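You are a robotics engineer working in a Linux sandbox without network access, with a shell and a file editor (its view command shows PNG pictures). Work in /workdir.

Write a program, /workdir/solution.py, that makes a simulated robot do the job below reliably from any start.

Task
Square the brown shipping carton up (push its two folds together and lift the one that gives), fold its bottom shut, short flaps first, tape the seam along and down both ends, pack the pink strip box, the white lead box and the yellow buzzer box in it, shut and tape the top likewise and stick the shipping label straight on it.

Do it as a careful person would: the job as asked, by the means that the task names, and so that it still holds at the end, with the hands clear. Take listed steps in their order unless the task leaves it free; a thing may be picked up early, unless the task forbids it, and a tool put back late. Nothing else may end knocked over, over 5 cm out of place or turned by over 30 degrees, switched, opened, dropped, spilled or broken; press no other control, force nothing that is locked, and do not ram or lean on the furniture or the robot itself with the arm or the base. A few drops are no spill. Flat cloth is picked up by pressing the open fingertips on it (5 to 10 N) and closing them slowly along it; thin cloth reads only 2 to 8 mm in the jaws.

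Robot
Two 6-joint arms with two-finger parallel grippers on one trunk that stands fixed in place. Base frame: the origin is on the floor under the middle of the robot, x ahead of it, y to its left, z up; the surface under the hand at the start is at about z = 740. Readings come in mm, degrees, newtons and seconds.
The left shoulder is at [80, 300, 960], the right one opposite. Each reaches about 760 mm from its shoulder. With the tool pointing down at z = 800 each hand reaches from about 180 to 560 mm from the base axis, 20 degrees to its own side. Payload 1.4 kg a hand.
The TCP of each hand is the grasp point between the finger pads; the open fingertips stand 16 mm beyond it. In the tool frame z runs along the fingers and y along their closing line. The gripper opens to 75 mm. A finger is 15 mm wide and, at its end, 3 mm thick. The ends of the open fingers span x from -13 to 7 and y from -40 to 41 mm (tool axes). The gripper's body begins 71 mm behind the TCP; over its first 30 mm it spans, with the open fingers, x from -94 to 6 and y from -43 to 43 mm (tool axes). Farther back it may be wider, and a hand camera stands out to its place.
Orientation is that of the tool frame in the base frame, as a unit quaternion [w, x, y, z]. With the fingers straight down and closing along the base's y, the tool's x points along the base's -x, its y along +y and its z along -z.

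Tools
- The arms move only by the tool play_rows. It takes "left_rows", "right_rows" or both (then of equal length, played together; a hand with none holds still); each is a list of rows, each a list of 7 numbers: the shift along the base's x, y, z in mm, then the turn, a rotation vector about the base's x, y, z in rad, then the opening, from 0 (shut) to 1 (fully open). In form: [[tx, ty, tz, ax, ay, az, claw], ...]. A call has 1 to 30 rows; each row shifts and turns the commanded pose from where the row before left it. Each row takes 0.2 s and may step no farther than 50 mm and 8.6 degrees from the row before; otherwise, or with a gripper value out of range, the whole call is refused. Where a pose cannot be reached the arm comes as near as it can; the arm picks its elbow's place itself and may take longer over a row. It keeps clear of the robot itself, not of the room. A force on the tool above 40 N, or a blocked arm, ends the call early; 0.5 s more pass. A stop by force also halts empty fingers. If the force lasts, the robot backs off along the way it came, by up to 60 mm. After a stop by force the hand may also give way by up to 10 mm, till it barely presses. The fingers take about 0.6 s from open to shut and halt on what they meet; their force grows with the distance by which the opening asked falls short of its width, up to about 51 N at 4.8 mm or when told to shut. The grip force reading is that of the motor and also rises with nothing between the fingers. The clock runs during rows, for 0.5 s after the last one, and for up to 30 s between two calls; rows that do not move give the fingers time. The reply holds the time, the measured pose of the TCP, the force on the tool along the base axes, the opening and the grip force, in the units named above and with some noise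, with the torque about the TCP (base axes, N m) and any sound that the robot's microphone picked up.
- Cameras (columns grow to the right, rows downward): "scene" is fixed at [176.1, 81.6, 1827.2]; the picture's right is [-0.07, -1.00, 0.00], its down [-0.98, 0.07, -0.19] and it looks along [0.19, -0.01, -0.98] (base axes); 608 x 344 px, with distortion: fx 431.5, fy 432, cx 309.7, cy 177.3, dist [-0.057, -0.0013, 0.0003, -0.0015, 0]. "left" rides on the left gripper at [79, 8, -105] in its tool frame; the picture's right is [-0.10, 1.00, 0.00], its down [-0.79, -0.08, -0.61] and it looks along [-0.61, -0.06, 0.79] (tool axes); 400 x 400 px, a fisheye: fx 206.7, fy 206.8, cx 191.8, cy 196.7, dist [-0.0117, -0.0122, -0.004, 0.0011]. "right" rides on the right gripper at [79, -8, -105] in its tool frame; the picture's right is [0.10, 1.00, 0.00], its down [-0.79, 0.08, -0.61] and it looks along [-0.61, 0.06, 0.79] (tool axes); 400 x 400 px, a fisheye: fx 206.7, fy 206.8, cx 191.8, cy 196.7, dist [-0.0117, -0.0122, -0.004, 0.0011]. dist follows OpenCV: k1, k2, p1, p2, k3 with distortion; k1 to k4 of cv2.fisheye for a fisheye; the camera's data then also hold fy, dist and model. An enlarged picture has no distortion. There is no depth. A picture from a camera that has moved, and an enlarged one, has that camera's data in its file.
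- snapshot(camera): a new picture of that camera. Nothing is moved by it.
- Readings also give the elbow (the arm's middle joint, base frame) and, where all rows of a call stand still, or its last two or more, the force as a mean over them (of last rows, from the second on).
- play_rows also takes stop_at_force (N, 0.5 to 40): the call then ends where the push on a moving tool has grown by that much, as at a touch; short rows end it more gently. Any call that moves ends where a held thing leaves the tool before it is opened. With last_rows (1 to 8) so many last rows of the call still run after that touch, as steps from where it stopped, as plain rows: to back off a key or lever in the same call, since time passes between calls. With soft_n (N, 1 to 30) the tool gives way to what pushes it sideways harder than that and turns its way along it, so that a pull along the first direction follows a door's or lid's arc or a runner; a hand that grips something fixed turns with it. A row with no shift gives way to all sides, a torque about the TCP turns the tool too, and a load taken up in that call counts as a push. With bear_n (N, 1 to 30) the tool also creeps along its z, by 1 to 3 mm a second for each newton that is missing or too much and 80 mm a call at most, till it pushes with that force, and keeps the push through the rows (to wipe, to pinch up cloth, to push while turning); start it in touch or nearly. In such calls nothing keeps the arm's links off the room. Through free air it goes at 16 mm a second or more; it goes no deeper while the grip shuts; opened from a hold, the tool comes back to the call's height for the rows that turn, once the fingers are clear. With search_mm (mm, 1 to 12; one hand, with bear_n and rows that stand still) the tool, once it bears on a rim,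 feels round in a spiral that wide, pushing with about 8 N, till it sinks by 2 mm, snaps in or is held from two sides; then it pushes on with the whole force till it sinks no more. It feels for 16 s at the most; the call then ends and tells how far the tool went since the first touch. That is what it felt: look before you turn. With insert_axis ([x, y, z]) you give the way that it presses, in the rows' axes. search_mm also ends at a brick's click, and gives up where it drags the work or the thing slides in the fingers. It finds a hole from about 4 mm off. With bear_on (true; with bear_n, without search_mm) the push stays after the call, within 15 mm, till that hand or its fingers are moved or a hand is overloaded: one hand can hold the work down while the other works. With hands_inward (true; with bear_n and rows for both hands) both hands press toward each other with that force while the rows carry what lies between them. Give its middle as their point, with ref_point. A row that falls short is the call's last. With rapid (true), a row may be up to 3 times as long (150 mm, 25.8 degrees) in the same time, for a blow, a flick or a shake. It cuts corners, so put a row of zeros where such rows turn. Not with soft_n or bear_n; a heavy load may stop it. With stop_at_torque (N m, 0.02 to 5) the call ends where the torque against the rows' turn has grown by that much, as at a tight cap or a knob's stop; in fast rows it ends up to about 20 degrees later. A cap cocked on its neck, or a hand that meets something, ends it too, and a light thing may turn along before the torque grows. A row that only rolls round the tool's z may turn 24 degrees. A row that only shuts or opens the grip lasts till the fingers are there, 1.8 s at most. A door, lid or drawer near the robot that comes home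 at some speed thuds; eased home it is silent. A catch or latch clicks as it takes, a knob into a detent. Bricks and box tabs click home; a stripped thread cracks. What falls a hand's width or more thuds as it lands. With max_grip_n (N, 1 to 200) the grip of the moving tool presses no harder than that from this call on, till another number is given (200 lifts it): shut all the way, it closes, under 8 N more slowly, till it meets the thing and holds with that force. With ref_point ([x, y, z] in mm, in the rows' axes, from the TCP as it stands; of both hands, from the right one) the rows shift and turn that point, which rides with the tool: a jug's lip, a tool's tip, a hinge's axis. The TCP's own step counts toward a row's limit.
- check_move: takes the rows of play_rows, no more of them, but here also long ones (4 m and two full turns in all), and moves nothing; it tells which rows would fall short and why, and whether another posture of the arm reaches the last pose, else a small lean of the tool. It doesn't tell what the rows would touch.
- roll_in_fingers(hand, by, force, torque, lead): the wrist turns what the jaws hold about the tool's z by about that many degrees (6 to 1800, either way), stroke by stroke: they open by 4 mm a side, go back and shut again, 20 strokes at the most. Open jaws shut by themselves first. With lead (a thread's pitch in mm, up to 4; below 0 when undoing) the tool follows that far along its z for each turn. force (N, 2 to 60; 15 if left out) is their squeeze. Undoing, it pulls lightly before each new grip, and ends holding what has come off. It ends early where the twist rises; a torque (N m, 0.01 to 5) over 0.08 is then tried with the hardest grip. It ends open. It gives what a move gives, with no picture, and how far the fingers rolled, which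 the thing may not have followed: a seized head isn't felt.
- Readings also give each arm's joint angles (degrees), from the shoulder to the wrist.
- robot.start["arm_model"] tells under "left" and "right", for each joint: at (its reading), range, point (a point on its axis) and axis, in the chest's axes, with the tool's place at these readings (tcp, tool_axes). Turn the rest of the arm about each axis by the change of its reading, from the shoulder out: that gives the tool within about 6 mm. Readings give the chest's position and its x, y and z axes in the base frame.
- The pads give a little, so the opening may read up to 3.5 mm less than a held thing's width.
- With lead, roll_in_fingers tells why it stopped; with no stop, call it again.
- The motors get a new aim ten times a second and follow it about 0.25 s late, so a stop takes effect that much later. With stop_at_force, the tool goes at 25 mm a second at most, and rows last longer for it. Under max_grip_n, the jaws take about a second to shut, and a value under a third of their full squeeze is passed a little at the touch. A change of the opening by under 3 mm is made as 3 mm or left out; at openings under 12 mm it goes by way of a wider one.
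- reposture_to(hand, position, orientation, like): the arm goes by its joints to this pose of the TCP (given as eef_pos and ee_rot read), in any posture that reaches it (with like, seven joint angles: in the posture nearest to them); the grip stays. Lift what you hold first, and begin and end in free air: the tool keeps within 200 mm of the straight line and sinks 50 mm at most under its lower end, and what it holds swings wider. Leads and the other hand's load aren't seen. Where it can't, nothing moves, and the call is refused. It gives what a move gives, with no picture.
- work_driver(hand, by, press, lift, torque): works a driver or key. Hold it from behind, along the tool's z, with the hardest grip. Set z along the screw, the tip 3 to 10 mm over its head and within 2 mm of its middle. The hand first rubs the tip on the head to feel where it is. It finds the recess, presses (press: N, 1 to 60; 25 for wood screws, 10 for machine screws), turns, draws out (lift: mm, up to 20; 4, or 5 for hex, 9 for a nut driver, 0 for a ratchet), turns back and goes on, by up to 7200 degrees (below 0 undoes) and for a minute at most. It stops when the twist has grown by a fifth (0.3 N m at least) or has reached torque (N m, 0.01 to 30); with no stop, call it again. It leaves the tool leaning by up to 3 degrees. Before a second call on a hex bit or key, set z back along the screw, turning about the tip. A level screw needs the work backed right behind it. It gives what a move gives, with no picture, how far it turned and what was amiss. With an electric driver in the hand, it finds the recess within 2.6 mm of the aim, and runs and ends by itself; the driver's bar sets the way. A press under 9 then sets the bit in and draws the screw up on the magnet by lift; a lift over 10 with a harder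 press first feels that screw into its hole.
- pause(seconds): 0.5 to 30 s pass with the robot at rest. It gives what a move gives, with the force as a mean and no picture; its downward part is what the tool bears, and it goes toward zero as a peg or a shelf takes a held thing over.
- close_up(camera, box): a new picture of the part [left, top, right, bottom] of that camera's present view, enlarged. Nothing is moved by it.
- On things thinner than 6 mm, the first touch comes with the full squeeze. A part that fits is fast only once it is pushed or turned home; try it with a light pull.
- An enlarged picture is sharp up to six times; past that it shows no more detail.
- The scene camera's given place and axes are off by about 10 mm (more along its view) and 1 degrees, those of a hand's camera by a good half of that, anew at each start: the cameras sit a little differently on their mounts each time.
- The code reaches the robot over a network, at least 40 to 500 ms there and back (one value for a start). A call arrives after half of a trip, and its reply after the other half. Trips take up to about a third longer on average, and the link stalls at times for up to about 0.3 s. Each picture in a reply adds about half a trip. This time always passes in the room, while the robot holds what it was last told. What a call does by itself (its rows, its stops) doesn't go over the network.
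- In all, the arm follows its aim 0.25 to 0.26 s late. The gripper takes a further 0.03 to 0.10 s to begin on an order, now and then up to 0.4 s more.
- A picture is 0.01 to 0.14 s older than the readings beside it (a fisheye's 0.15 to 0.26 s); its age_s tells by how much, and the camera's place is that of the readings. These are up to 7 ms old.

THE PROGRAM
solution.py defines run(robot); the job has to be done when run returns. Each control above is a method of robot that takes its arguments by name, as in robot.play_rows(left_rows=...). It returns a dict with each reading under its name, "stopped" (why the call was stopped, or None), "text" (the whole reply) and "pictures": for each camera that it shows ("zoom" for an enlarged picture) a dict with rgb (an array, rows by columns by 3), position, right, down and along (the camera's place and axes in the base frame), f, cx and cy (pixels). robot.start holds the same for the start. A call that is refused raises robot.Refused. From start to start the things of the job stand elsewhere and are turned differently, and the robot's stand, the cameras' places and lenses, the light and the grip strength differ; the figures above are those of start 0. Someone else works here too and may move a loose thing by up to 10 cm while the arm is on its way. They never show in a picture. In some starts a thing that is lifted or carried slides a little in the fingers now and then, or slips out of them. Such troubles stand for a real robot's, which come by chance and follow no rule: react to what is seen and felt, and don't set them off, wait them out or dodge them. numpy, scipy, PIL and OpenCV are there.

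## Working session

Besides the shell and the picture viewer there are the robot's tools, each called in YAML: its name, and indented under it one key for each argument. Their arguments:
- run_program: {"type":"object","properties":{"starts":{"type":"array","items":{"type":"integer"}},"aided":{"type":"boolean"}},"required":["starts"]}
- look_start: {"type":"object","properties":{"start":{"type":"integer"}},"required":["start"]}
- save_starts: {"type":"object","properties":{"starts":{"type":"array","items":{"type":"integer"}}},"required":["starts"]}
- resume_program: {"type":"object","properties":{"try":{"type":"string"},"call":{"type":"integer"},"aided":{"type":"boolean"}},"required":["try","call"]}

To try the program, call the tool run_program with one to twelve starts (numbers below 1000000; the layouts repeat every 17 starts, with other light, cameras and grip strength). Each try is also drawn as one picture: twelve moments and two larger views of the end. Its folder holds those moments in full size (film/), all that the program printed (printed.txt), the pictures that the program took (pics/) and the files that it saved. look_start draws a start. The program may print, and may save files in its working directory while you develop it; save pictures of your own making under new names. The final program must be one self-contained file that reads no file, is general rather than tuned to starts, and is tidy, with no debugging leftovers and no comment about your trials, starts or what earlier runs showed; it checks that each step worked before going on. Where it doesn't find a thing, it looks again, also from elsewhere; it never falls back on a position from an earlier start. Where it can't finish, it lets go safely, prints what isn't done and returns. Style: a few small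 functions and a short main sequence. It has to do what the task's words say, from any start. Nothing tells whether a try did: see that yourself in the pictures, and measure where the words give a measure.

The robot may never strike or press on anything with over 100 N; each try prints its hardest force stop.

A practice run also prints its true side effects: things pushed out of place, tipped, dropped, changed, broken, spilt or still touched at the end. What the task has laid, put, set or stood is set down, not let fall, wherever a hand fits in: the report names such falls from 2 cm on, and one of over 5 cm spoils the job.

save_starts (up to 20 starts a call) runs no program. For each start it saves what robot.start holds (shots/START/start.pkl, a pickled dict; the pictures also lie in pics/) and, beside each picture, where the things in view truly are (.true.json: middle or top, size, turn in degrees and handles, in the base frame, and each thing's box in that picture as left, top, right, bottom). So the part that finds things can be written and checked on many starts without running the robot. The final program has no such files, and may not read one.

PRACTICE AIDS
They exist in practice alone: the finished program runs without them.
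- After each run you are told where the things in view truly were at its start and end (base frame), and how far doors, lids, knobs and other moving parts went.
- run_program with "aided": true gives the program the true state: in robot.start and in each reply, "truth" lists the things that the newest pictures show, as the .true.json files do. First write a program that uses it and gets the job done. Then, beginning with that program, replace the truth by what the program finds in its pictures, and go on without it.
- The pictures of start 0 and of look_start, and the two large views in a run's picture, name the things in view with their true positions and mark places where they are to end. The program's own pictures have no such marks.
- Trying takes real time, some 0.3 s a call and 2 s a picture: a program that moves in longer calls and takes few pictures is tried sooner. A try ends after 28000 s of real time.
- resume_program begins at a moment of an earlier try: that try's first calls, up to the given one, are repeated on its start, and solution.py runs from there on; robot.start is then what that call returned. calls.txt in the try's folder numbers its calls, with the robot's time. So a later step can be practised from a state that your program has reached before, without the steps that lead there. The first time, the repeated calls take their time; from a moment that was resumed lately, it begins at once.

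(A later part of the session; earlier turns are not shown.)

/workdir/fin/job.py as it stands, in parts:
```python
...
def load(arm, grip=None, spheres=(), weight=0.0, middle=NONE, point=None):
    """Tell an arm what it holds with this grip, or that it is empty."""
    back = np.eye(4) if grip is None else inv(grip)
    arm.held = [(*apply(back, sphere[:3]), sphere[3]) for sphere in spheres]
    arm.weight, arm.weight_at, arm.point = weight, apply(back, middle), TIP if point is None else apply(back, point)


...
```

```bash
cd /workdir; sed -n 1,330p fin/job.py
```

```text
from world import *

LYING = pose((0, 0, 0), turn(X, 90))
BOTTOM_UP, UPRIGHT = TABLE + 178, TABLE + 103
BOX_PLACES = {'white': ((-49, 30), 29, 10), 'yellow': ((57, 30), -22, -18), 'pink': ((0, -31), 0, -2)}
GUN_BALLS = vec((-135, -17, 0, 22), (-95, -17, 0, 22), (-50, -17, 0, 25), (36, 8, 0, 58), (100, -30, 0, 30), (138, -48, 0, 28))
TAPE_RUN = {'up': [(126, -52, 25), (126, -34, 25), (126, -16, 25)],
            'over': [(132, -4, 25), (132, 22, 24), (112, 26, 23), (96, 24, 22), (94, 20, 22)],
            'first half': [(92, 14, 22), (65, 14, 21), (35, 14, 20), (5, 14, 18)],
            'second half': [(-25, 14, 6), (-60, 14, -10), (-92, 14, -25)],
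            'edge': [(-104, 14, -30)],
            'round': [(-120, 22, -38), (-138, 16, -48), (-138, -16, -55), (-134, -22, -55)],
            'down': [(-126, -22, -55), (-126, -40, -55), (-126, -56, -55)],
            'cut': [(-132, -58, -28)],
            'away': [(-160, -72, -25)]}
TIPPING = [(0, 882), (15, 898), (30, 903), (45, 898), (60, 880), (72, 855), (80, 835), (82, 819)]


def load(arm, grip=None, spheres=(), weight=0.0, middle=NONE, point=None):
    """Tell an arm what it holds with this grip, or that it is empty."""
    back = np.eye(4) if grip is None else inv(grip)
    arm.held = [(*apply(back, sphere[:3]), sphere[3]) for sphere in spheres]
    arm.weight, arm.weight_at, arm.point = weight, apply(back, middle), TIP if point is None else apply(back, point)


def box_balls(name):
    return [(x * (BOXES[name][0] / 2 - 25), 0, 0, 30) for x in (-1, 0, 1)]


def grip_ease(rig, name, B, grip):
    return ease(rig, 'left', [shifted(B @ grip, z * Z) for z in (0, 55)], solid(rig, name), 75)


def packing_grip(rig, name, B):
    """The grip on a box at B with which it goes into the carton, and how easily the hand takes it."""
    grips = [pose(R=turn(Z, a)) @ box_grip(BOXES[name], *BOX_PLACES[name][1:]) for a in (0, 180)]
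    return max(((grip, grip_ease(rig, name, B, grip)) for grip in grips), key=lambda g: g[1])


def pick_box(rig, name, grip):
    """Lift a box with the left hand; tells whether the hand has it."""
    left = rig.arms['left']
    B = reach_thing(rig, 'left', name, lambda B: shifted(B @ grip, 60 * Z), 1)
    for height in (27, 0):
        rig.move({'left': shifted(B @ grip, height * Z)}, speed=60)
        rig.settle('left')
    if short_of(rig, 'left') < 7:
        rig.grip({'left': 0}, max_grip_n=25)
    status(rig, 'grip', ['left'])  #D
    if abs(left.width - BOXES[name][1] + 1) < 4:
        load(left, grip, box_balls(name), 1.5)
        del rig.blocks[name]
        lift(rig, 'left', by=52 * Z)
        if abs(left.width - BOXES[name][1] + 1) < 4:
            return True
    load(left)
    rig.grip({'left': 1}, max_grip_n=200)
    lift(rig, 'left', by=60 * Z)
    locate(rig, name)
    return False


def release_box(rig, name):
    left = rig.arms['left']
    load(left)
    rig.move({'left': shifted(left.at(), 1 * Z)})
    rig.grip({'left': (BOXES[name][1] + 13) / 75}, max_grip_n=200)


def out_of_the_way(rig, name, B):
    corners = apply(B, CUBE * BOXES[name] / 2)
    return corners[:, 1].min() > 280 or corners[:, 0].min() > 570 and corners[:, 1].min() > 100


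def parking(rig, name):
    """A grip on a box and a free place on the left, out of the carton's way, from which the box can be packed."""
    size, B = BOXES[name], rig.things[name]
    others = [rig.blocks[other] for other in BOXES if other != name and other in rig.blocks]

    def grip_for(flip, off, tilt, side):
        grip = box_grip(size, off, tilt)
        return pose(R=turn(Z, flip)) @ about(grip[:3, 3], X, side) @ grip

    def spot_worth(spot):
        P = pose((*spot[:2], B[2, 3]), turn(Z, spot[2]))
        rim = apply(P, block(size))
        if not out_of_the_way(rig, name, P) or rim[:, 0].min() < rig.edge + 10 or clearance(np.c_[rim, np.full(len(rim), 22)], others) < 0:
            return -99
        return min(packing_grip(rig, name, P)[1], ease(rig, 'left', [shifted(P @ grip, z * Z) for z in (0, 55)], solid(rig, name), 75))
    grips = itertools.product((0, 180), (0, -20, 20), range(-60, 41, 10), (0, -12, 12))
    way, value = choose(grips, lambda g: 0.04 * abs(g[1]) + 0.06 * abs(g[2]) + 0.3 * abs(g[3]), lambda g: grip_ease(rig, name, B, grip_for(*g)))
    grip = grip_for(*way)
    spots = itertools.product(range(240, 641, 20), range(310, 511, 15), range(0, 360, 20))
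    spot, room = choose(spots, lambda s: 0.01 * np.hypot(s[0] - B[0, 3], s[1] - 400) + 0.5 * abs(np.sin(np.radians(s[2]))), spot_worth)
    log('parking', name, way, '%.0f' % value, spot, '%.0f' % room)  #D
    return (grip, pose((*spot[:2], B[2, 3]), turn(Z, spot[2]))) if min(value, room) > 0 else None


def clear_site(rig):
    """Move the boxes that are in the carton's way, or that cannot be packed from where they are."""
    for _ in range(7):
        awkward = [name for name in BOXES for B in [rig.things[name]] if not out_of_the_way(rig, name, B) or packing_grip(rig, name, B)[1] < 3]
        if not awkward:
            return
        plans = ((name, parking(rig, name)) for name in sorted(awkward, key=lambda name: -rig.things[name][1, 3]))
        name, (grip, P) = next(((name, plan) for name, plan in plans if plan), (None, (None, None)))
        check(name, 'no free place for the boxes')
        if pick_box(rig, name, grip):
            rig.travel('left', shifted(P @ grip, 52 * Z), speed=120)
            rig.move({'left': shifted(P @ grip, 12 * Z)}, speed=70)
            rig.settle('left')
            rig.move({'left': shifted(P @ grip, -4 * Z)}, speed=30)
            release_box(rig, name)
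            lift(rig, 'left', by=60 * Z)
            remember(rig, name, P)
            locate(rig, name)
    raise Failed('the boxes could not be moved aside')


def lying_carton(middle, walls=2):
    """The carton whose flat outline has this middle, with its walls at an angle."""
    flat = Carton(pose((*middle[:2, 3], TABLE + 6.6), middle[:3, :3]) @ pose((-2, -50.5, 0), turn(X, 90)), walls=2)
    return flat.changed(walls=walls)


def under(carton):
    """The frame on the table under the middle of a lying carton's lower wall."""
    return carton.S @ pose(-carton.slant() - (0, 2, 50.5), turn(X, -90))


def squaring_poses(S):
    carton = Carton(S, walls=2)
    folds, square = fold_tools(under(carton), 0, 8, 8), carton.changed(walls=87).S
    return {'left': [folds['left'], lip_tool(square, 8, -30), lip_tool(square, 22)], 'right': [folds['right']]}


def draw_flat(rig):
    """Press on the flat carton with both hands and draw it to where it can be squared up."""
    S = site(rig, lying_carton(seam_frame(400, -15, TABLE)), squaring_poses, (0, 8, -8))
    goal = pose((*apply(S, (2, 0, -50.5))[:2], TABLE + 5), S[:3, :3] @ turn(X, -90))
    for _ in range(7):
        T = rig.things['flat']
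        far, angle = gap(T, goal)
        if far < 12 and angle < 4:
            return
        step = blend(T, goal, min(1, 45 / max(angle, 1)))
        across = turn(Z, azimuth_of(step[:3, :3] @ T[0, :3]) / -2) @ Y
        spots = {hand: apply(inv(T), T[:3, 3] + SIDE[hand] * 95 * across) + 6 * Z for hand in SIDE}

        def presses(F, up=0):
            return {hand: natural(hand, apply(F, spots[hand] + up * Z), 10) for hand in SIDE}
        for hand, P in presses(T, 55).items():
            rig.travel(hand, P, 0)
        if gap(T, locate(rig, 'flat'))[0] > 20:
            continue
        rig.move(presses(T, 10))
        rig.settle(*SIDE)
        rig.move(presses(T), push=dict.fromkeys(SIDE, -7 * Z), speed=30)
        way = [presses(pose(blend(T, step, s)[:3, 3], blend(T, step, s * s)[:3, :3])) for s in np.r_[np.linspace(0.15, 1, 3 + int(far / 50)), 1]]
        rig.firm({hand: [w[hand] for w in way] for hand in SIDE}, bearing=dict.fromkeys(SIDE, Z), speed=60)
        status(rig, 'drawn')  #D
        lift(rig, *SIDE, by=55 * Z)
        remember(rig, 'flat', step)
        locate(rig, 'flat')
    raise Failed('the flat carton could not be drawn into place')


def square_up(rig):
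    """Push the two folds together and lift the one that gives; the hands end holding the walls upright."""
    note_carton(rig, lying_carton(rig.things.pop('flat')))
    del rig.blocks['flat']
    for _ in range(3):
        for hand, T in fold_tools(under(rig.carton), rig.carton.angles['walls'], 14, 55).items():
            rig.travel(hand, T, 0.16 * (hand == 'right'))
        see_carton(rig, 'walls')
        F, start = under(rig.carton), rig.carton.angles['walls'] * (rig.carton.angles['walls'] > 6)
        rig.move(fold_tools(F, start, 12, 8), speed=70)
        rig.settle(*SIDE)
        rig.move(fold_tools(F, start, 7, 0), speed=30)
        rig.move(fold_tools(F, start, -1.5, 0), speed=30)
        for angle, force in ((1, 18), (7, 18), (12, 16), (18, 13), (25, 10), (45, 7), (70, 5), (86, 4)):
            if angle > start:
                lifting = turn(F[:3, 1], -0.33 * angle) @ F[:3, 0]
                rig.move(fold_tools(F, angle), push={'left': force * F[:3, 0] - 3 * Z, 'right': -force * lifting}, speed=40)
        status(rig, 'squared')  #D
        see_carton(rig, 'walls', walls=86)
        if rig.carton.angles['walls'] > 72:
            return
        lift(rig, *SIDE, by=60 * Z)
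        see_carton(rig, 'walls')
    raise Failed('the carton did not square up')


def stand_up(rig, goal, leaving={}):
    """Take the lying carton by its upper flap and hang it over the goal, while the other hand may leave it."""
    left = rig.arms['left']
    S = reach(rig, lambda S: {'left': lip_tool(S, 8, -30) @ pose((20, 0, -15))}, 0.8) @ pose(rig.carton.slant() - 77 * Y)
    pivot = apply(S, (0, -79, -103 if rig.carton.angles['other'] else -178))

    def tilted(angle, off):
        edge = apply(S, (0, 77, 77))
        return shifted(lip_tool(S, off), apply(about(pivot, S[:3, 0], -angle), edge) - edge)
    rig.move({'left': [shifted(lip_tool(S, 10, 0), -12 * S[:3, 0]), lip_tool(S, 22)]}, speed=50)
    rig.settle('left')
    rig.move({'left': tilted(1, 11)}, {'left': 26 / 75}, speed=60)
    rig.move({'left': [tilted(8, 6), tilted(16, 2), tilted(24, 0)], **leaving}, {'left': 0}, dict.fromkeys(leaving, NONE), speed=160)
    status(rig, 'lip', ['left'])  #D
    check(1.5 < left.width < 6, 'the flap was not caught')
    if leaving:
        rig.move({'right': shifted(rig.arms['right'].aim, 90 * S[:3, 0] + 40 * S[:3, 2] - 20 * Z), 'left': shifted(left.aim, 25 * Z)})
    first, last = left.aim, shifted(hang_tool(goal), 6 * Z)
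    rig.move({'left': [shifted(blend(first, last, s), 46 * np.sin(np.pi * s) * Z) for s in np.linspace(0, 1, 7)[1:]]})
    rig.settle('left')
    rig.move({'left': shifted(last, -6 * Z)}, push={'left': -1.5 * Z}, speed=30)


def far_wall_frame(rig):
    """The opening as it will be when the walls are square and the far wall has stayed in place."""
    return rig.carton.S @ pose(rig.carton.slant() - 77 * Y)


def long_flap_poses(S):
    return {'left': [flap_tool(S, 0, 70, 155), flap_tool(S, 69), flap_tool(S, 66, 62, 150)],
            'right': [bridge_tool(S, (-52, -44, 2)), near_tool(S, -14, 58)]}


def stand_bottom_up(rig):
    """Stand the squared carton on its top flaps, and bend its corners past square so that they stay open."""
    left, right = rig.arms['left'], rig.arms['right']
    goal = site(rig, Carton(seam_frame(385, -40, BOTTOM_UP)), lambda S: {'left': [hang_tool(S), flap_tool(S, 69)], 'right': [end_tool(S, 'right', (52, 77, 42), 44)]})
    u = rig.carton.S[:3, 0]
    lift(rig, 'left', by=-35 * u + 15 * Z)
    lift(rig, 'left', by=-10 * u + 60 * Z)
    stand_up(rig, goal, {'right': [shifted(right.aim, 30 * u + 40 * Z), shifted(right.aim, 70 * u + 50 * Z)]})
    note_carton(rig, Carton(goal, walls=40))
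    see_carton(rig, 'walls', expected=goal @ pose(77 * Y - rig.carton.slant()))
    S = far_wall_frame(rig)
    rig.travel('right', end_tool(S, 'right', (108, 77, 94), 44), 0.75)
    rig.settle('right')
    rig.move({'right': end_tool(S, 'right', (52, 77, 42), 44)}, speed=60)
    rig.settle('right')
    rig.grip({'right': 0})
    status(rig, 'handover')  #D
    check(1.5 < right.width < 6, 'the carton was not handed over')
    rig.grip({'left': 40 / 75})
    rig.move({'left': [shifted(left.aim, S[:3, :3] @ by) for by in ((-35, 0, 40), (-80, -15, 55), (-130, -40, 55))], 'right': right.aim}, push={'left': NONE, 'right': -2 * Z})
    see_carton(rig, 'walls')
    S, walls = far_wall_frame(rig), rig.carton.angles['walls']
    rig.travel('left', wall_tool(S, walls, 60, 40), 1)
    rig.move({'left': wall_tool(S, walls, 35)})
    rig.settle('left')
    rig.move({'left': [wall_tool(S, angle) for angle in np.linspace(walls, 122, 12)]}, push={'left': 3 * S[:3, 0]}, speed=60)
    rig.move({'left': end_tool(S, 'left', (185, -28, 10), 48)}, push={'left': NONE}, speed=70)
    see_carton(rig, 'walls', expected=S @ pose(77 * Y - rig.carton.changed(walls=69).slant()) @ pose(rig.carton.slant() - rig.carton.changed(walls=69).slant()), walls=69)


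def fold_short_flaps(rig, *hands):
    """Each hand pushes the short flap at its end in and down into the opening."""
    for _ in range(3):
        S = far_wall_frame(rig)
        for hand in hands:
            rig.travel(hand, shifted(end_tool(S, hand, SHORT_FOLD[0][:3], *SHORT_FOLD[0][3:]), 12 * Z), 0)
        see_carton(rig, 'walls', *hands)
        S = far_wall_frame(rig)
        way = {hand: [end_tool(S, hand, s[:3], *s[3:]) for s in SHORT_FOLD] for hand in hands}
        push = {hand: [S[:3, :3] @ turn(Y, SIDE[hand] * a) @ (SIDE[hand] * f, 0, 0) for f, a in ((4, 0), (5, 10), (4, 35), (3, 65), (3, 90), (3, 105))] for hand in hands}
        rig.move({hand: way[hand][0] for hand in hands})
        rig.settle(*hands)
        rig.move({hand: way[hand][1:4] for hand in hands}, push={hand: push[hand][:3] for hand in hands}, speed=22)
        rig.move({hand: way[hand][4:] for hand in hands}, push={hand: push[hand][3:] for hand in hands}, speed=30)
        status(rig, 'short', hands)  #D
        rig.move({hand: [end_tool(S, hand, p, 42) for p in ((75, 0, 25), (150, 10, 70))] for hand in hands}, push=dict.fromkeys(hands, NONE), speed=70)
        rig.carton = Carton(S, **{**rig.carton.angles, 'walls': 90, **dict.fromkeys(hands, 62)})
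        see_carton(rig, 'walls', *hands)
        if min(rig.carton.angles[hand] for hand in hands) > 42:
            return
    raise Failed('a short flap did not fold')


def take_far_flap(rig):
    left = rig.arms['left']
    for _ in range(3):
        S = reach(rig, lambda S: {'left': flap_tool(S, rig.carton.angles['far'], 66, 140)}, 0.75, 'far')
        rig.move({'left': flap_tool(S, rig.carton.angles['far'])}, speed=60)
        rig.settle('left')
        rig.grip({'left': 0})
        status(rig, 'far flap', ['left'])  #D
        if 1.5 < left.width < 6:
            return
        rig.move({'left': flap_tool(S, rig.carton.angles['far'], 66, 140)}, {'left': 0.75})
    raise Failed('the long flap was not caught')


def fold_bottom_short_flaps(rig):
    fold_short_flaps(rig, 'left')
    take_far_flap(rig)
    S = rig.carton.S
    rig.grip({'right': 0.8})
    rig.move({'right': [end_tool(S, 'right', p, 44) for p in ((85, 77, 70), (125, 68, 85), (160, 45, 80))]}, push={'right': NONE})
    fold_short_flaps(rig, 'right')


def fold_top_short_flaps(rig):
    fold_short_flaps(rig, *SIDE)
    take_far_flap(rig)


def fold_long_flaps(rig):
    """With the far flap in the left hand: fold it over the short flaps, push the near one after it and crease both."""
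    left, right, S = rig.arms['left'], rig.arms['right'], rig.carton.S
    goal = site(rig, Carton(seam_frame(405, -45, S[2, 3]), **rig.carton.angles), long_flap_poses, (0, -5, -10))
    if (gap(S, goal) > vec(15, 5)).any():
        held = inv(S) @ left.aim
        rig.firm({'left': [blend(S, goal, s) @ held for s in (0.3, 0.6, 1, 1)]}, speed=60)
        rig.relax('left')
        see_carton(rig, expected=goal)
    S = reach(rig, lambda S: {'right': bridge_tool(S, (20, -34, 100))}, 0)
    rig.move({'right': bridge_tool(S, (-50, -44, 55)), 'left': flap_tool(S)})
    rig.settle('right')
    rig.move({'right': bridge_tool(S, (-52, -44, 2))}, push={'right': -4 * Z}, speed=40)
    rig.move({'left': [flap_tool(S, angle) for angle in (14, 27, 40)]}, push={'left': NONE}, spin=14)
    rig.move({'right': [bridge_tool(S, (-40, -44, 40)), bridge_tool(S, (20, -44, 100))]}, push={'right': NONE})
    rig.move({'left': [flap_tool(S, angle) for angle in (52, 62, 69)]}, spin=14)
    note_carton(rig, rig.carton.changed(far=68, left=89, right=89))
    S = reach(rig, lambda S: {'right': shifted(near_tool(S, -14, 58), 40 * Z)}, 1, 'far', 'near')
    rig.move({'right': near_tool(S, -14, 58)})
    rig.settle('right')
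    for angle in (-3, 5, 13, 21, 28, 34, 38, 40, 40, 40):
        rig.firm({'right': [near_tool(S, angle, 56 - angle / 8)], 'left': [left.aim]}, speed=40)
        tip = apply(inv(S) @ right.at(), TIP) + 39 * Y
```

```bash
cd /workdir; sed -n 330,610p fin/job.py
```

```text
        tip = apply(inv(S) @ right.at(), TIP) + 39 * Y
        if np.degrees(np.arctan2(tip[1] + 5, tip[2])) > 27:
            break
    right.trim *= 0.3
    rig.firm({'right': [near_tool(S, angle, 52) for angle in (48, 58, 66)]}, speed=40)
    S = see_carton(rig, 'far', 'near', near=60)
    check(rig.carton.angles['near'] > 40, 'the near long flap did not fold')
    rig.relax(*SIDE)
    rig.move({'right': end_tool(S, 'right', (-10, 0, 14), 34), 'left': left.aim}, push={'right': -4 * Z}, speed=30)
    rig.grip({'left': 16 / 75})
    rig.move({'left': [flap_tool(S, 68, 58, 112), flap_tool(S, 66, 62, 150)]}, speed=40)
    rig.move({'right': end_tool(S, 'right', (-10, 0, 3), 34)}, {'right': 40 / 75}, {'right': -14 * Z}, speed=30)
    see_carton(rig, 'far', 'near', near=90, far=90)  #D
    rig.move({'right': [end_tool(S, 'right', p, 34) for p in ((0, 0, 40), (40, 0, 85))]}, push={'right': NONE})
    see_carton(rig, 'far', 'near', near=46, far=46)
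    check(min(rig.carton.angles['near'], rig.carton.angles['far']) > 30, 'the long flaps did not fold')


def slide_carton(rig, goal, within=(12, 5)):
    """Take the standing carton between the open jaws by two opposite edges and slide it to the goal."""
    def corners(S, out=0, up=0):
        return {hand: shifted(corner_tool(S, hand, out), up * Z) for hand in SIDE}

    def squeeze(S):
        return {hand: SIDE[hand] * 6 * S[:3, :3] @ unit((114, -79, 0)) for hand in SIDE}
    for _ in range(4):
        if (gap(rig.carton.S, goal) < vec(*within)).all():
            return
        S = reach(rig, lambda S: corners(S, 42, 15), 0.75)
        rig.move(corners(S, 16))
        rig.settle(*SIDE)
        rig.move(corners(S), push=squeeze(S), speed=30)
        way = [blend(S, goal, s) for s in np.linspace(0, 1, 7)[1:]]
        rig.move({hand: [corners(G)[hand] for G in way] for hand in SIDE}, push={hand: [squeeze(G)[hand] for G in way] for hand in SIDE}, speed=60)
        rig.settle(*SIDE, within=3, tries=2)
        status(rig, 'slid')  #D
        rig.move({hand: [corners(goal, 16)[hand], corners(goal, 42, 15)[hand]] for hand in SIDE}, push=dict.fromkeys(SIDE, NONE), speed=60)
        see_carton(rig, expected=goal)
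    check((gap(rig.carton.S, goal) < 2 * vec(*within)).all(), 'the carton could not be slid into place')


def pick_gun(rig, grip):
    right = rig.arms['right']
    for _ in range(3):
        G = reach_thing(rig, 'right', 'gun', lambda G: shifted(G @ grip, 80 * Z), 0.75)
        for height in (32, 0):
            rig.move({'right': shifted(G @ grip, height * Z)}, speed=70)
            rig.settle('right')
        if short_of(rig, 'right') < 7:
            rig.grip({'right': 0})
            load(right, grip, GUN_BALLS, 4.7, (20, -5, 0), ROLLER)
        lift(rig, 'right', by=30 * Z)
        status(rig, 'gun', ['right'])  #D
        if 12 < right.width < 35:
            del rig.blocks['gun']
            return G
        load(right)
        rig.grip({'right': 0.75})
        lift(rig, 'right')
    raise Failed('the tape gun could not be picked up')


def put_gun(rig, G, grip):
    right = rig.arms['right']
    rig.move({'right': shifted(G @ grip, 18 * Z)}, speed=80)
    rig.settle('right')
    rig.move({'right': shifted(G @ grip, -3 * Z)}, speed=30)
    load(right)
    rig.move({'right': G @ grip})
    rig.grip({'right': 0.75})
    lift(rig, 'right', by=80 * Z)
    remember(rig, 'gun', G)


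def shift_gun(rig, goal):
    """Set the gun, which lies on its side, down elsewhere; returns where it lay."""
    G = pick_gun(rig, GRIP_TO_TURN)
    rig.move({'right': [shifted(blend(G, goal, s) @ GRIP_TO_TURN, 30 * Z) for s in (0.25, 0.5, 0.75, 1)]})
    put_gun(rig, goal, GRIP_TO_TURN)
    return G


def gun_stand(rig):
    """A place near the gun's own from which the hand can take it the way that taping needs."""
    home, blocks = rig.things['gun'], solid(rig, 'gun', 'carton')

    def bulk(G):
        return np.c_[apply(G, GUN_BALLS[:, :3]), GUN_BALLS[:, 3]]

    def worth(change):
        G = slid(home, change)
        parts = bulk(G)
        fits = min(-315 - (parts[:, 1] + parts[:, 3]).max(), parts[3, 0] - rig.edge - 70, parts[2, 0] - rig.edge, parts[:, 1].min() - rig.wall + 1270) + 10
        fits = min(fits, clearance(parts, blocks[1:]) - 5, *(clearance(bulk(blend(home, G, s)), blocks[1:]) - min(5, clearance(bulk(home), blocks[1:])) + 10 for s in (0.2, 0.4, 0.7)))
        return fits if fits < 0 else min(fits, *(ease(rig, 'right', [shifted(G @ grip, z * Z) for z in (0, 80)], blocks, 56) for grip in (GRIP_TO_TURN, GRIP_TO_TAPE)))
    change, value = choose(itertools.product(range(-220, 81, 20), range(-140, 161, 20), range(0, 91, 10)), lambda c: 0.02 * np.linalg.norm(c), worth)
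    log('gun stand', change, '%.0f' % value)  #D
    return slid(home, change)


def taping_poses(S):
    run = [TAPE_RUN[part][-1] for part in ('second half', 'round', 'down', 'away')] + [(140, -52, 25)]
    return {'right': [gun_at(S, *step) @ GRIP_TO_TAPE for step in run], 'left': [end_tool(S, 'left', (80, 0, 3), 34), side_tool(S, (10, 100, 25))]}


def run_gun(rig, S, part, pressing=NONE, speed=35):
    """Run the roller along a part of the seam, pressing with a force given in the carton's axes."""
    force = S[:3, :3] @ pressing
    bearing = {'right': unit(force)} if force.any() else None
    rig.firm({'right': [gun_at(S, *step) @ rig.gun_grip for step in TAPE_RUN[part]]}, {'right': force}, bearing, speed=speed, spin=14 if part == 'cut' else 25)
    gunlog(rig, S, part)  #D


def tape_seam(rig):
    """Hold the long flaps down and tape up one end, along the seam and down the other end."""
    left, right = rig.arms['left'], rig.arms['right']
    usual = Carton(seam_frame(405, -75, rig.carton.S[2, 3], 45), **rig.carton.angles)
    slide_carton(rig, site(rig, usual, taping_poses, (0, -10, -20), (60, -50, 70)), (15, 7))
    go_to_posture(rig, 'left')
    if rig.gun_home is None:
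        rig.gun_home = shift_gun(rig, gun_stand(rig))
    stand, rig.gun_grip = pick_gun(rig, GRIP_TO_TAPE), GRIP_TO_TAPE
    lift(rig, 'right', by=90 * Z)
    S = reach(rig, lambda S: {'left': end_tool(S, 'left', (80, 0, 68), 34)}, 1, 'near', 'far')
    rig.move({'left': end_tool(S, 'left', (80, 0, 20), 34)}, push={'left': -6 * Z}, speed=40)
    rig.move({'left': end_tool(S, 'left', (80, 0, 3), 34)}, {'left': 40 / 75}, {'left': -14 * Z}, speed=30)
    note_carton(rig, rig.carton.changed(near=90, far=90))
    rig.travel('right', gun_at(S, 160, -30, 25) @ rig.gun_grip)
    rig.settle('right')
    S = see_carton(rig, 'near', 'far')
    check(min(rig.carton.angles['near'], rig.carton.angles['far']) > 75, 'the long flaps are not held shut')
    gunlog(rig, S, 'ready')  #D
    rig.move({'right': gun_at(S, 140, -52, 25) @ rig.gun_grip})
    rig.settle('right')
    run_gun(rig, S, 'up', -5 * X, 25)
    run_gun(rig, S, 'over')
    run_gun(rig, S, 'first half', -5 * Z)
    rig.move({'left': [shifted(left.aim, 25 * Z), shifted(left.aim, 35 * Z + 70 * S[:3, 1]), side_tool(S, (-50, 135, 25))]}, {'left': 0}, {'left': NONE})
    run_gun(rig, S, 'second half', -5 * Z)
    rig.move({'left': [side_tool(S, (10, 100, 25)), side_tool(S, (40, 50, 25))]})
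    rig.move({'left': side_tool(S, (40, 50, 0))}, push={'left': -12 * Z}, speed=40)
    run_gun(rig, S, 'edge', -5 * Z)
    run_gun(rig, S, 'round')
    run_gun(rig, S, 'down', 5 * X, 25)
    run_gun(rig, S, 'cut', 3 * X)
    rig.relax('right')
    run_gun(rig, S, 'away', speed=30)
    rig.relax('right')
    rig.move({'left': [side_tool(S, (40, 55, 30)), side_tool(S, (-30, 130, 30))]}, push={'left': NONE})
    go_to_posture(rig, 'left')
    lift(rig, 'right', by=150 * Z)
    rig.travel('right', shifted(stand @ rig.gun_grip, 70 * Z))
    put_gun(rig, stand, rig.gun_grip)
    see_carton(rig, 'near', 'far')
    check(min(rig.carton.angles['near'], rig.carton.angles['far']) > 75, 'the tape does not hold the seam')


def tipping_poses(S):
    frames = [pose((*S[:2, 3], z), S[:3, :3] @ turn(X, -angle)) for angle, z in TIPPING[::2] + TIPPING[-1:]]
    return {hand: [clamp_tool(K, hand, 15) for K in frames] for hand in SIDE}


def packing_tool(S, name, height=0):
    """The hand with a box at this height over its place in the carton; higher up it keeps off the flaps."""
    (u, w), off, tilt = BOX_PLACES[name]
    inward = np.interp(height, (48, 85, 130), (0, 10, 20)) * np.sign(w)
    T = S @ pose((u, w - inward, BOXES[name][2] / 2 - 95 + height), turn(Z, 180)) @ box_grip(BOXES[name], off, tilt)
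    return about(T[:3, 3], S[:3, 1], np.interp(height, (85, 130, 180), (tilt, min(tilt, 0), min(tilt, -6))) - tilt) @ T


def turn_over(rig):
    """Tip the carton on its side between both hands, then stand it up by a top flap."""
    goal = site(rig, Carton(seam_frame(415, 0, BOTTOM_UP), **rig.carton.angles), tipping_poses)
    slide_carton(rig, goal, (14, 4))
    clear_site(rig)

    def clamps(K, out=0):
        return {hand: clamp_tool(K, hand, out) for hand in SIDE}
    K = reach(rig, lambda S: clamps(shifted(S, -51.5 * Z), 30), 0.73) @ pose(-51.5 * Z)
    rig.move(clamps(K, 12))
    rig.settle(*SIDE)
    rig.move(clamps(K), push={hand: SIDE[hand] * 10 * K[:3, 0] for hand in SIDE}, speed=30)
    way = [pose((*G[:2, 3], z), G[:3, :3] @ turn(X, -angle)) for angle, z in TIPPING for G in [blend(K, goal, angle / 82)]]
    rig.move({hand: [clamps(G)[hand] for G in way] for hand in SIDE}, speed=60)
    status(rig, 'tipped')  #D
    rig.move({hand: [clamps(way[-1], 12)[hand], shifted(clamps(way[-1], 25)[hand], 20 * Z)] for hand in SIDE}, push=dict.fromkeys(SIDE, NONE), speed=60)
    rig.carton = Carton(pose((*goal[:2, 3], TABLE + 79), goal[:3, :3] @ turn(X, -90)) @ pose(50.5 * Z), **rig.carton.angles).turned_over()
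    see_carton(rig)
    lift(rig, *SIDE, by=70 * Z)
    go_to_posture(rig, 'right')
    place = site(rig, Carton(seam_frame(385, 85, UPRIGHT), other=90), lambda S: {'left': [packing_tool(S, name, 180) for name in BOXES]})
    stand_up(rig, place)
    rig.move({'left': rig.arms['left'].aim}, {'left': 0.7}, {'left': NONE}, rest=2)
    lift(rig, 'left', by=-55 * rig.arms['left'].aim[:3, 2])
    see_carton(rig, *FLAPS, expected=place)


def pack(rig):
    """Set the three boxes down side by side in the carton."""
    for name in BOX_PLACES:
        for _ in range(4):
            grip, value = packing_grip(rig, name, rig.things[name])
            if pick_box(rig, name, grip):
                break
        else:
            raise Failed('the %s box could not be picked up' % name)
        S = reach(rig, lambda S: {'left': packing_tool(S, name, 180)}, None)
        for height in (130, 85, 48, 20):
            rig.move({'left': packing_tool(S, name, height)}, speed=70)
            rig.settle('left', tries=2)
        rig.move({'left': packing_tool(S, name, -3)}, speed=40)
        status(rig, 'in', ['left'])  #D
        release_box(rig, name)
        rig.move({'left': [packing_tool(S, name, height) for height in (35, 85, 130, 175)]})
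        del rig.things[name]
        see_carton(rig)
        boxlog(rig)  #D


def label_tool(S, grip, back, height):
    return S @ pose((-back, -38, height + 2), turn(Z, 180)) @ grip


def stick_label(rig):
    """Pull the label off the feeder, lay it on the top along the seam and press it on."""
    right, F = rig.arms['right'], rig.things['label']
    ways = itertools.product(range(-40, 41, 10), (30, 22, 38, 46))
    way, value = choose(ways, lambda w: 0.1 * abs(w[0]) + 0.2 * abs(w[1] - 30), lambda w: ease(rig, 'right', [F @ label_grip(*w, deep) for deep in (-30, 14)], solid(rig, 'label'), 40))
    log('label grip', way, value)  #D
    grip = label_grip(way[0], way[1] + 2)
    usual = Carton(seam_frame(400, 20, UPRIGHT, 0), **rig.carton.angles)
    slide_carton(rig, site(rig, usual, lambda S: {'right': [label_tool(S, grip, 23, 110), label_tool(S, grip, 0, 6), label_tool(S, grip, -50, 22)]}, range(-30, 31, 10)), (18, 8))
    go_to_posture(rig, 'left')
    F = reach_thing(rig, 'right', 'label', lambda F: F @ label_grip(*way, -30), 40 / 75)
    rig.move({'right': F @ label_grip(*way)}, speed=40)
    rig.settle('right')
    rig.grip({'right': 0})
    rig.move({'right': [shifted(right.aim, -25 * F[:3, 0] + 20 * Z), shifted(right.aim, -40 * F[:3, 0] + 120 * Z)]}, speed=50)
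    labellog(rig, 'up')  #D
    right.held = [(-3, 0, 40, 42), (-3, 0, 90, 42)]
    S = reach(rig, lambda S: {'right': label_tool(S, grip, 23, 112)}, None)
    labellog(rig, 'over')  #D
    for back, height in ((23, 85), (15, 60), (5, 35), (0, 15), (0, 6)):
        rig.move({'right': label_tool(S, grip, back, height)}, speed=40)
        rig.settle('right')

    def dab(along, height):
        return aimed(apply(S, (along, -38, height + 2)), -60, 25)
    rig.travel('left', dab(-40, 40), 0)
    rig.move({'left': dab(-40, 0)}, push={'left': -8 * Z}, speed=40)
    rig.move({'right': label_tool(S, grip, 0, 11)}, {'right': 14 / 75})
    rig.move({'right': shifted(label_tool(S, grip, 0, 22), -47 * unit(right.aim[:3, 2] * (1, 1, 0)))}, speed=30)
    right.held = ()
    lift(rig, 'right', by=70 * S[:3, 0] + 50 * Z)
    for along in (0, 40):
        lift(rig, 'left', by=14 * Z)
        rig.move({'left': dab(along, 14)})
        rig.move({'left': dab(along, 0)}, push={'left': -8 * Z}, speed=40)
    lift(rig, 'left')
    labellog(rig, 'end')  #D


def put_gun_back(rig):
    shift_gun(rig, rig.gun_home)


def withdraw(rig):
    for hand in SIDE:
        go_to_posture(rig, hand)


STEPS = [survey, clear_site, draw_flat, square_up, stand_bottom_up, fold_bottom_short_flaps, fold_long_flaps, tape_seam, turn_over, pack,
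         fold_top_short_flaps, fold_long_flaps, tape_seam, put_gun_back, stick_label, withdraw]
```

```bash
cd /workdir; cat L.py; cat fin/see.py fin/things.py; python3 -c "
import pickle; L=pickle.load(open('layouts.pkl','rb')); print(type(L)); k=list(L)[0] if isinstance(L,dict) else 0; print(L[k])"
```

```text
import sys,pickle,glob,json,os,time,re,types
def log(*a): print(*a)
for _f in os.environ.get('MODS','kin cam plan rig mask cal see things carton hands').split():
    if os.path.exists('/workdir/fin/%s.py'%_f): exec(compile(re.sub(r'^from [a-z]+ import \*$','',open('/workdir/fin/%s.py'%_f).read(),flags=re.M),'/workdir/fin/%s.py'%_f,'exec'))
np.set_printoptions(precision=2,suppress=True,linewidth=200)
_l=open('/workdir/lib.py').read(); exec(_l[_l.index('def lastrun'):_l.index('HP=')]); exec(_l[_l.index('def load'):])
def layout(n):
    T={}
    for f in glob.glob('/workdir/shots/%d/pics/*.true.json'%(n%17)):
        for t in json.load(open(f))['things']: T[t['name']]=t
    return T
def things(V): return {t['name']:t for v in V for t in v.truth or []}
def fake_rig(V):
    r=Rig.__new__(Rig); r.arms={h:copy.copy(a) for h,a in V[0].arms.items()}; r.scene_shift=np.eye(4); r.blocks={}
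    r.robot=types.SimpleNamespace(start={'pictures':{'scene':{'position':next(v for v in V if v.camera=='scene').given[:3,3]}}}); return r
def calviews(d):
    V=load(d+'/cal.pkl'); Ts,P,errs,sh=pickle.load(open(d+'/fit.pkl','rb')); rig=fake_rig(V); rig.scene_shift=sh
    for v in V:
        for h,a in v.arms.items(): a.offset,a.mount=errs[h]
        rig.correct(v)
    G=pose(R=turn(Z,(errs['left'][0][0]+errs['right'][0][0])/2))
    return V,P,G
CAL=sorted(glob.glob('/workdir/runs/09[89]_*')+['/workdir/runs/097_start%d'%n for n in (1,5,8)],key=lambda d:int(d.split('start')[1]))
from mask import *

HUES = {'green': (-52, -33), 'card': (19, -35), 'grey': (-2, -8), 'pink': (36, -2), 'yellow': (14, -105), 'red': (90, -17), 'tape': (42, -75)}
CUBE_RIM = np.array([p for p in itertools.product((-1, -0.33, 0.33, 1), repeat=3) if (np.abs(p) == 1).sum() > 1])


def colours(view):
    """For each known colour, how likely each pixel shows it; the table's green sets the white balance."""
    if not hasattr(view, 'colours'):
        logs = 100 * np.log(cv2.GaussianBlur(view.rgb.astype(np.float32), (0, 0), 0.6) + 2)
        hue = logs[..., ::2] - logs[..., 1:2]
        green = hue[np.linalg.norm(hue - HUES['green'], axis=2) < 25]
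        if len(green) > 2000:
            hue -= (np.median(green, 0) - HUES['green']).clip(-12, 12)
        like = np.array([np.exp(-((hue - np.float32(h)) ** 2).sum(2).clip(0, 9000) / 250) for h in HUES.values()])
        view.colours, view.free = dict(zip(HUES, like / like.sum(0))), open_part(view).astype(np.float32)
        view.colours['white'] = view.colours['grey'] * ((logs[..., 1] - (np.median(logs[..., 1][view.free > 0]) + 15)) / 20).clip(0, 1)
    return view.colours


def evidence(view, weights):
    """A picture that speaks for (above 0) or against a thing, from weights of colours."""
    return sum(w * colours(view)[name] for name, w in weights.items()) * view.free


def scale_at(view, points):
    """Pixels to a millimetre at these places."""
    return view.f[0] / np.linalg.norm(points - view.T[:3, 3], axis=-1)


def trust(view, points):
    return 0.25 if view.camera == 'scene' else np.minimum(1.0, scale_at(view, points) / 0.8) ** 3


def overhead(views, weights, grid):
    """The mean evidence of the views on a level grid; 0 where none of them sees it."""
    total, share = 0, 0.01
    for view in views:
        weight = trust(view, grid) * units(view.T[:3, 3] - grid)[..., 2].clip(0) ** 2
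        total = total + weight * resample(view, evidence(view, weights), grid)
        share = share + weight * resample(view, view.free, grid)
    return (total / share).astype(np.float32)


def best_place(grid, layers, yaws):
    """The pose on a grid where patterns (functions of the thing's x and y) fit their pictures best, and the score."""
    step, best = np.linalg.norm(grid[0, 1] - grid[0, 0]), (-np.inf, None)
    for yaw in yaws:
        score = 0
        for picture, pattern, reach in layers:
            spots = lattice(np.eye(4), [step * np.ceil(reach / step)] * 2, step) @ turn(Z, yaw)
            score = score + cv2.filter2D(picture, -1, pattern(spots[..., 0], spots[..., 1]).astype(np.float32), borderType=cv2.BORDER_CONSTANT)
        peak = np.unravel_index(score.argmax(), score.shape)
        best = max(best, (score[peak], pose(grid[peak], turn(Z, yaw))), key=lambda b: b[0])
    return best[1], best[0]


def oblong(size, rim=0.0, at=(0, 0)):
    """Pattern that takes the mean within an oblong, less the mean of a rim round it."""
    def pattern(x, y):
        out = np.maximum(np.abs(x - at[0]) - size[0] / 2, np.abs(y - at[1]) - size[1] / 2)
        inside, around = out < 0, (out >= 0) & (out < rim)
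        return inside / inside.sum() - around / max(1, around.sum())
    return pattern


def block(size, at=(0, 0, 0)):
    """Points along the edges of a block."""
    return CUBE_RIM * size / 2 + at


def tiles(size, counts):
    """A block cut into smaller ones, whose edges stay nearly straight in a fisheye."""
    return np.array([(CUBE / 2 + np.r_[k] + 0.5) * size / counts - size / 2 for k in np.ndindex(*counts)])


def silhouette(view, parts):
    """The window of the picture that holds these convex parts, and their mask in it."""
    px = view.project(parts)
    seen = np.isfinite(px).all(-1)
    if seen.sum() < 3:
        return np.s_[:0, :0], np.zeros((0, 0), np.uint8)
    size = view.rgb.shape[1::-1]
    low, high = px[seen].min(0).clip(0, size).astype(int), (px[seen].max(0) + 2).clip(0, size).astype(int)
    mask = np.zeros((high - low)[::-1], np.uint8)
    for part, ok in zip(px, seen) if mask.size else ():
        if ok.sum() > 2:
            cv2.fillConvexPoly(mask, cv2.convexHull(((part[ok] - low).clip(-2000, 2000) * 16).astype(np.int32)), 1, shift=4)
    return np.s_[low[1]:high[1], low[0]:high[0]], mask


def outline_score(views, weights, near):
    """A function that tells how much evidence (in square mm) the silhouette of convex parts covers."""
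    proofs = [(view, evidence(view, weights) * np.float32(trust(view, near) / scale_at(view, near) ** 2)) for view in views]

    def score(parts):
        shapes = [silhouette(view, parts) for view, _ in proofs]
        return sum(float((proof[window] * mask).sum()) for (_, proof), (window, mask) in zip(proofs, shapes))
    return score


def climb(score, steps, rounds=2):
    """The changes, from zero, at which a score is greatest."""
    x = np.zeros(len(steps))
    for k in range(rounds):
        simplex = np.vstack([x, x + np.eye(len(x)) * (-0.4) ** k])
        x = minimize(lambda x: -score(x * steps), x, method='Nelder-Mead', options={'initial_simplex': simplex, 'xatol': 0.03, 'fatol': np.inf, 'maxfev': 60 * len(x)}).x
    return x * steps


def slid(T, x):
    """A pose shifted by x[0], x[1] and turned by x[2] on the table."""
    return pose(T[:3, 3] + (x[0], x[1], 0), turn(Z, x[2]) @ T[:3, :3])


def best_views(views, point, count=6):
    def worth(view):
        colours(view)
        return trust(view, point) * resample(view, view.free, lattice(pose(point), (50, 50), 25)).mean() ** 2 * unit(view.T[:3, 3] - point)[2]
    return [view for view in sorted(views, key=worth, reverse=True)[:count] if worth(view) > 0]


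def fit_outline(views, T, parts, weights):
    """Slide a thing of convex parts on the table till its silhouette fits the pictures."""
    score = outline_score(best_views(views, T[:3, 3]), weights, T[:3, 3])
    return slid(T, climb(lambda x: score(apply(slid(T, x), parts)), vec(10, 10, 6)))
from see import *

BOXES = {'pink': vec(115, 52, 36), 'white': vec(105, 55, 38), 'yellow': vec(80, 54, 34)}
LABEL, LABEL_HEIGHT = vec(114, 76, 0), 75
FLAT = vec(374, 255, 10)
SOLID = {'grey': 1, 'pink': 1, 'yellow': 1, 'tape': 1, 'green': -1, 'card': -0.6}
CARD = {'card': 1, 'tape': 0.6, 'green': -1, 'grey': -0.5, 'pink': -0.2, 'yellow': -0.5, 'red': -0.5}
ROLL = {'red': 1, 'tape': 1, 'pink': 0.5, 'green': -1, 'grey': -0.6, 'card': -0.3}
RED = {'red': 1, 'pink': 0.3, 'tape': -1, 'green': -1, 'grey': -0.6, 'card': -1, 'yellow': -1}
PAPER = {'white': 2, 'grey': -1, 'green': -1, 'card': -1}
GUN_PARTS = np.array([[(36 + 35 * np.cos(a), 10.5 + 35 * np.sin(a), 24) for a in np.arange(32) * np.pi / 16], block(vec(126, 17.5, 26), (-86, -17, 0))])


def area(height, near=None, reach=170, step=4.0):
    """A level grid over the whole table or round a pose."""
    if near is None:
        return lattice(pose((490, -70, TABLE + height)), (400, 720), step)
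    return lattice(pose((*near[:2, 3], TABLE + height)), (reach, reach), step)


def find_table(views):
    """The x of the table's near edge and the y of its left edge."""
    grid = lattice(pose((450, 0, TABLE)), (450, 950), 5)
    green = cv2.morphologyEx((overhead(views, {'green': 1}, grid) > 0.5).astype(np.uint8), cv2.MORPH_OPEN, np.ones((7, 7)))
    spots = grid[green > 0]
    return np.percentile(spots[np.abs(spots[:, 1]) < 300, 0], 0.5), np.percentile(spots[spots[:, 0] < 550, 1], 99.5)


def find_leaflet(marks):
    """The block behind the leaflet's printed face."""
    spots = marks[(marks[:, 2] > TABLE + 90) & (marks[:, 2] < TABLE + 290) & (marks[:, 0] > 480)]
    for most in (60, 25, 10, 5):
        plane = np.linalg.lstsq(np.c_[spots[:, 1:] - (0, TABLE), np.ones(len(spots))], spots[:, 0], rcond=None)[0]
        spots = spots[np.abs(np.c_[spots[:, 1:] - (0, TABLE), np.ones(len(spots))] @ plane - spots[:, 0]) < most]
    y = np.percentile(spots[:, 1], (1, 99)).mean()
    foot = pose((plane[2] + plane[0] * y, y, TABLE), turn(Z, -np.degrees(np.arctan(plane[0]))) @ turn(Y, np.degrees(np.arctan(plane[1]))))
    return foot @ pose((100, 0, 130)), vec(100, 235, 180)


def find_box(views, near, name):
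    size, grid = BOXES[name], area(BOXES[name][2], near)
    hues = {hue: 5 if hue == name else -4 for hue in ('pink', 'yellow', 'tape', 'red')}
    if name == 'white':
        hues.update(white=1, card=-2)
    layers = [(overhead(views, SOLID, grid), oblong(size, 16), 85), (overhead(views, hues, grid), oblong(size + 12), 75)]
    T, score = best_place(grid, layers, range(0, 180, 12))
    log('   ', name, 'score %.2f' % score)  #D
    if score > 1.3:
        return fit_outline(views, shifted(T, -size[2] / 2 * Z), [block(size)], SOLID)


def find_flat(views, near):
    """The flat carton's middle, with x from its short panel to its printed one."""
    grid = area(FLAT[2], near, 330)
    T, score = best_place(grid, [(overhead(views, CARD, grid), oblong(FLAT, 20), 250)], range(0, 180, 6))
    log('    flat score %.2f' % score)  #D
    if score > 0.8:
        T = fit_outline(views, shifted(T, -FLAT[2] / 2 * Z), tiles(FLAT, (7, 5, 1)), CARD)
        if near is not None:
            return slid(T, (0, 0, 180 * (T[:3, 0] @ near[:3, 0] < 0)))
        ink = 0
        for view in best_views(views, T[:3, 3], 10):
            strip = lattice(shifted(T, 7 * Z), (150, 28), 1.5)
            dark = cv2.morphologyEx(resample(view, view.rgb[..., 1], strip), cv2.MORPH_BLACKHAT, np.ones((9, 9)))
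            seen = cv2.erode(resample(view, view.free * (colours(view)['card'] > 0.3), strip), np.ones((5, 5)))
            ink += seen[:, -60:].mean() * seen[:, :60].mean() * ((dark * seen)[:, -60:].mean() - (dark * seen)[:, :60].mean())
        log('    ink %.1f' % ink)  #D
        return slid(T, (0, 0, 180 * (ink < 0)))


def find_gun(views, near):
    grid = area(45, near, 260)
    layers = [(overhead(views, ROLL, grid), oblong((96, 96), 18, (36, 8)), 130), (overhead(views, {'red': 1}, grid), oblong((120, 28), 0, (-90, -17)), 160)]
    T, score = best_place(grid, layers, range(0, 360, 8))
    log('    gun score %.2f' % score)  #D
    if score > 1.0:
        return fit_outline(views, shifted(T, -16 * Z), GUN_PARTS, RED)


def find_label(views, near):
    """The label's middle, with x from its free end into the feeder."""
    grid = area(LABEL_HEIGHT, near)
    feeder = overhead(views, {'grey': 2, 'white': -2}, grid)
    T, score = best_place(grid, [(overhead(views, PAPER, grid), oblong(LABEL, 14), 85), (feeder, oblong((118, 118), 0, (25, 0)), 110)], range(0, 360, 8))
    log('    label score %.2f' % score)  #D
    if score > 1.5:
        return fit_outline(views, T, [block(LABEL)], PAPER)


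FINDERS = {'flat': find_flat, 'gun': find_gun, 'label': find_label, **{name: partial(find_box, name=name) for name in BOXES}}
<class 'dict'>
{'pink': array([[-9.87688341e-01, -1.56434465e-01,  0.00000000e+00,
         4.20000000e+02],
       [ 1.56434465e-01, -9.87688341e-01,  0.00000000e+00,
         2.70000000e+02],
       [ 0.00000000e+00,  0.00000000e+00,  1.00000000e+00,
         7.58000000e+02],
       [ 0.00000000e+00,  0.00000000e+00,  0.00000000e+00,
         1.00000000e+00]]), 'white': array([[-9.96194698e-01,  8.71557427e-02,  0.00000000e+00,
         3.17000000e+02],
       [-8.71557427e-02, -9.96194698e-01,  0.00000000e+00,
         4.06000000e+02],
       [ 0.00000000e+00,  0.00000000e+00,  1.00000000e+00,
         7.59000000e+02],
       [ 0.00000000e+00,  0.00000000e+00,  0.00000000e+00,
         1.00000000e+00]]), 'yellow': array([[ 4.22618262e-01, -9.06307787e-01,  0.00000000e+00,
         4.77000000e+02],
       [ 9.06307787e-01,  4.22618262e-01,  0.00000000e+00,
         4.71000000e+02],
       [ 0.00000000e+00,  0.00000000e+00,  1.00000000e+00,
         7.57000000e+02],
       [ 0.00000000e+00,  0.00000000e+00,  0.00000000e+00,
         1.00000000e+00]]), 'flat': array([[ 5.23359562e-02,  9.98629535e-01,  0.00000000e+00,
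         3.96364211e+02],
       [-9.98629535e-01,  5.23359562e-02,  0.00000000e+00,
         1.14317349e+01],
       [ 0.00000000e+00,  0.00000000e+00,  1.00000000e+00,
         7.45000000e+02],
       [ 0.00000000e+00,  0.00000000e+00,  0.00000000e+00,
         1.00000000e+00]]), 'gun': array([[ 9.84807753e-01,  1.73648178e-01,  0.00000000e+00,
         5.42000000e+02],
       [-1.73648178e-01,  9.84807753e-01,  0.00000000e+00,
        -3.91000000e+02],
       [ 0.00000000e+00,  0.00000000e+00,  1.00000000e+00,
         7.69000000e+02],
       [ 0.00000000e+00,  0.00000000e+00,  0.00000000e+00,
         1.00000000e+00]]), 'label': array([[ 9.81627183e-01,  1.90808995e-01,  0.00000000e+00,
         6.13000000e+02],
       [-1.90808995e-01,  9.81627183e-01,  0.00000000e+00,
        -2.29000000e+02],
       [ 0.00000000e+00,  0.00000000e+00,  1.00000000e+00,
         8.15000000e+02],
       [ 0.00000000e+00,  0.00000000e+00,  0.00000000e+00,
         1.00000000e+00]]), 'table': array([[ 9.97992839e-01, -6.33268741e-02,  0.00000000e+00,
         1.68702453e+02],
       [ 6.33268741e-02,  9.97992839e-01,  0.00000000e+00,
         6.39648980e+02],
       [ 0.00000000e+00,  0.00000000e+00,  1.00000000e+00,
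         7.40000000e+02],
       [ 0.00000000e+00,  0.00000000e+00,  0.00000000e+00,
         1.00000000e+00]]), 'foot': array([[ 8.48711686e-01, -1.68280966e-01,  5.01368118e-01,
         6.09539415e+02],
       [ 1.44888264e-01,  9.85739071e-01,  8.55913233e-02,
         1.45996921e+02],
       [-5.08621534e-01,  0.00000000e+00,  8.60990206e-01,
         7.40000000e+02],
       [ 0.00000000e+00,  0.00000000e+00,  0.00000000e+00,
         1.00000000e+00]])}
```

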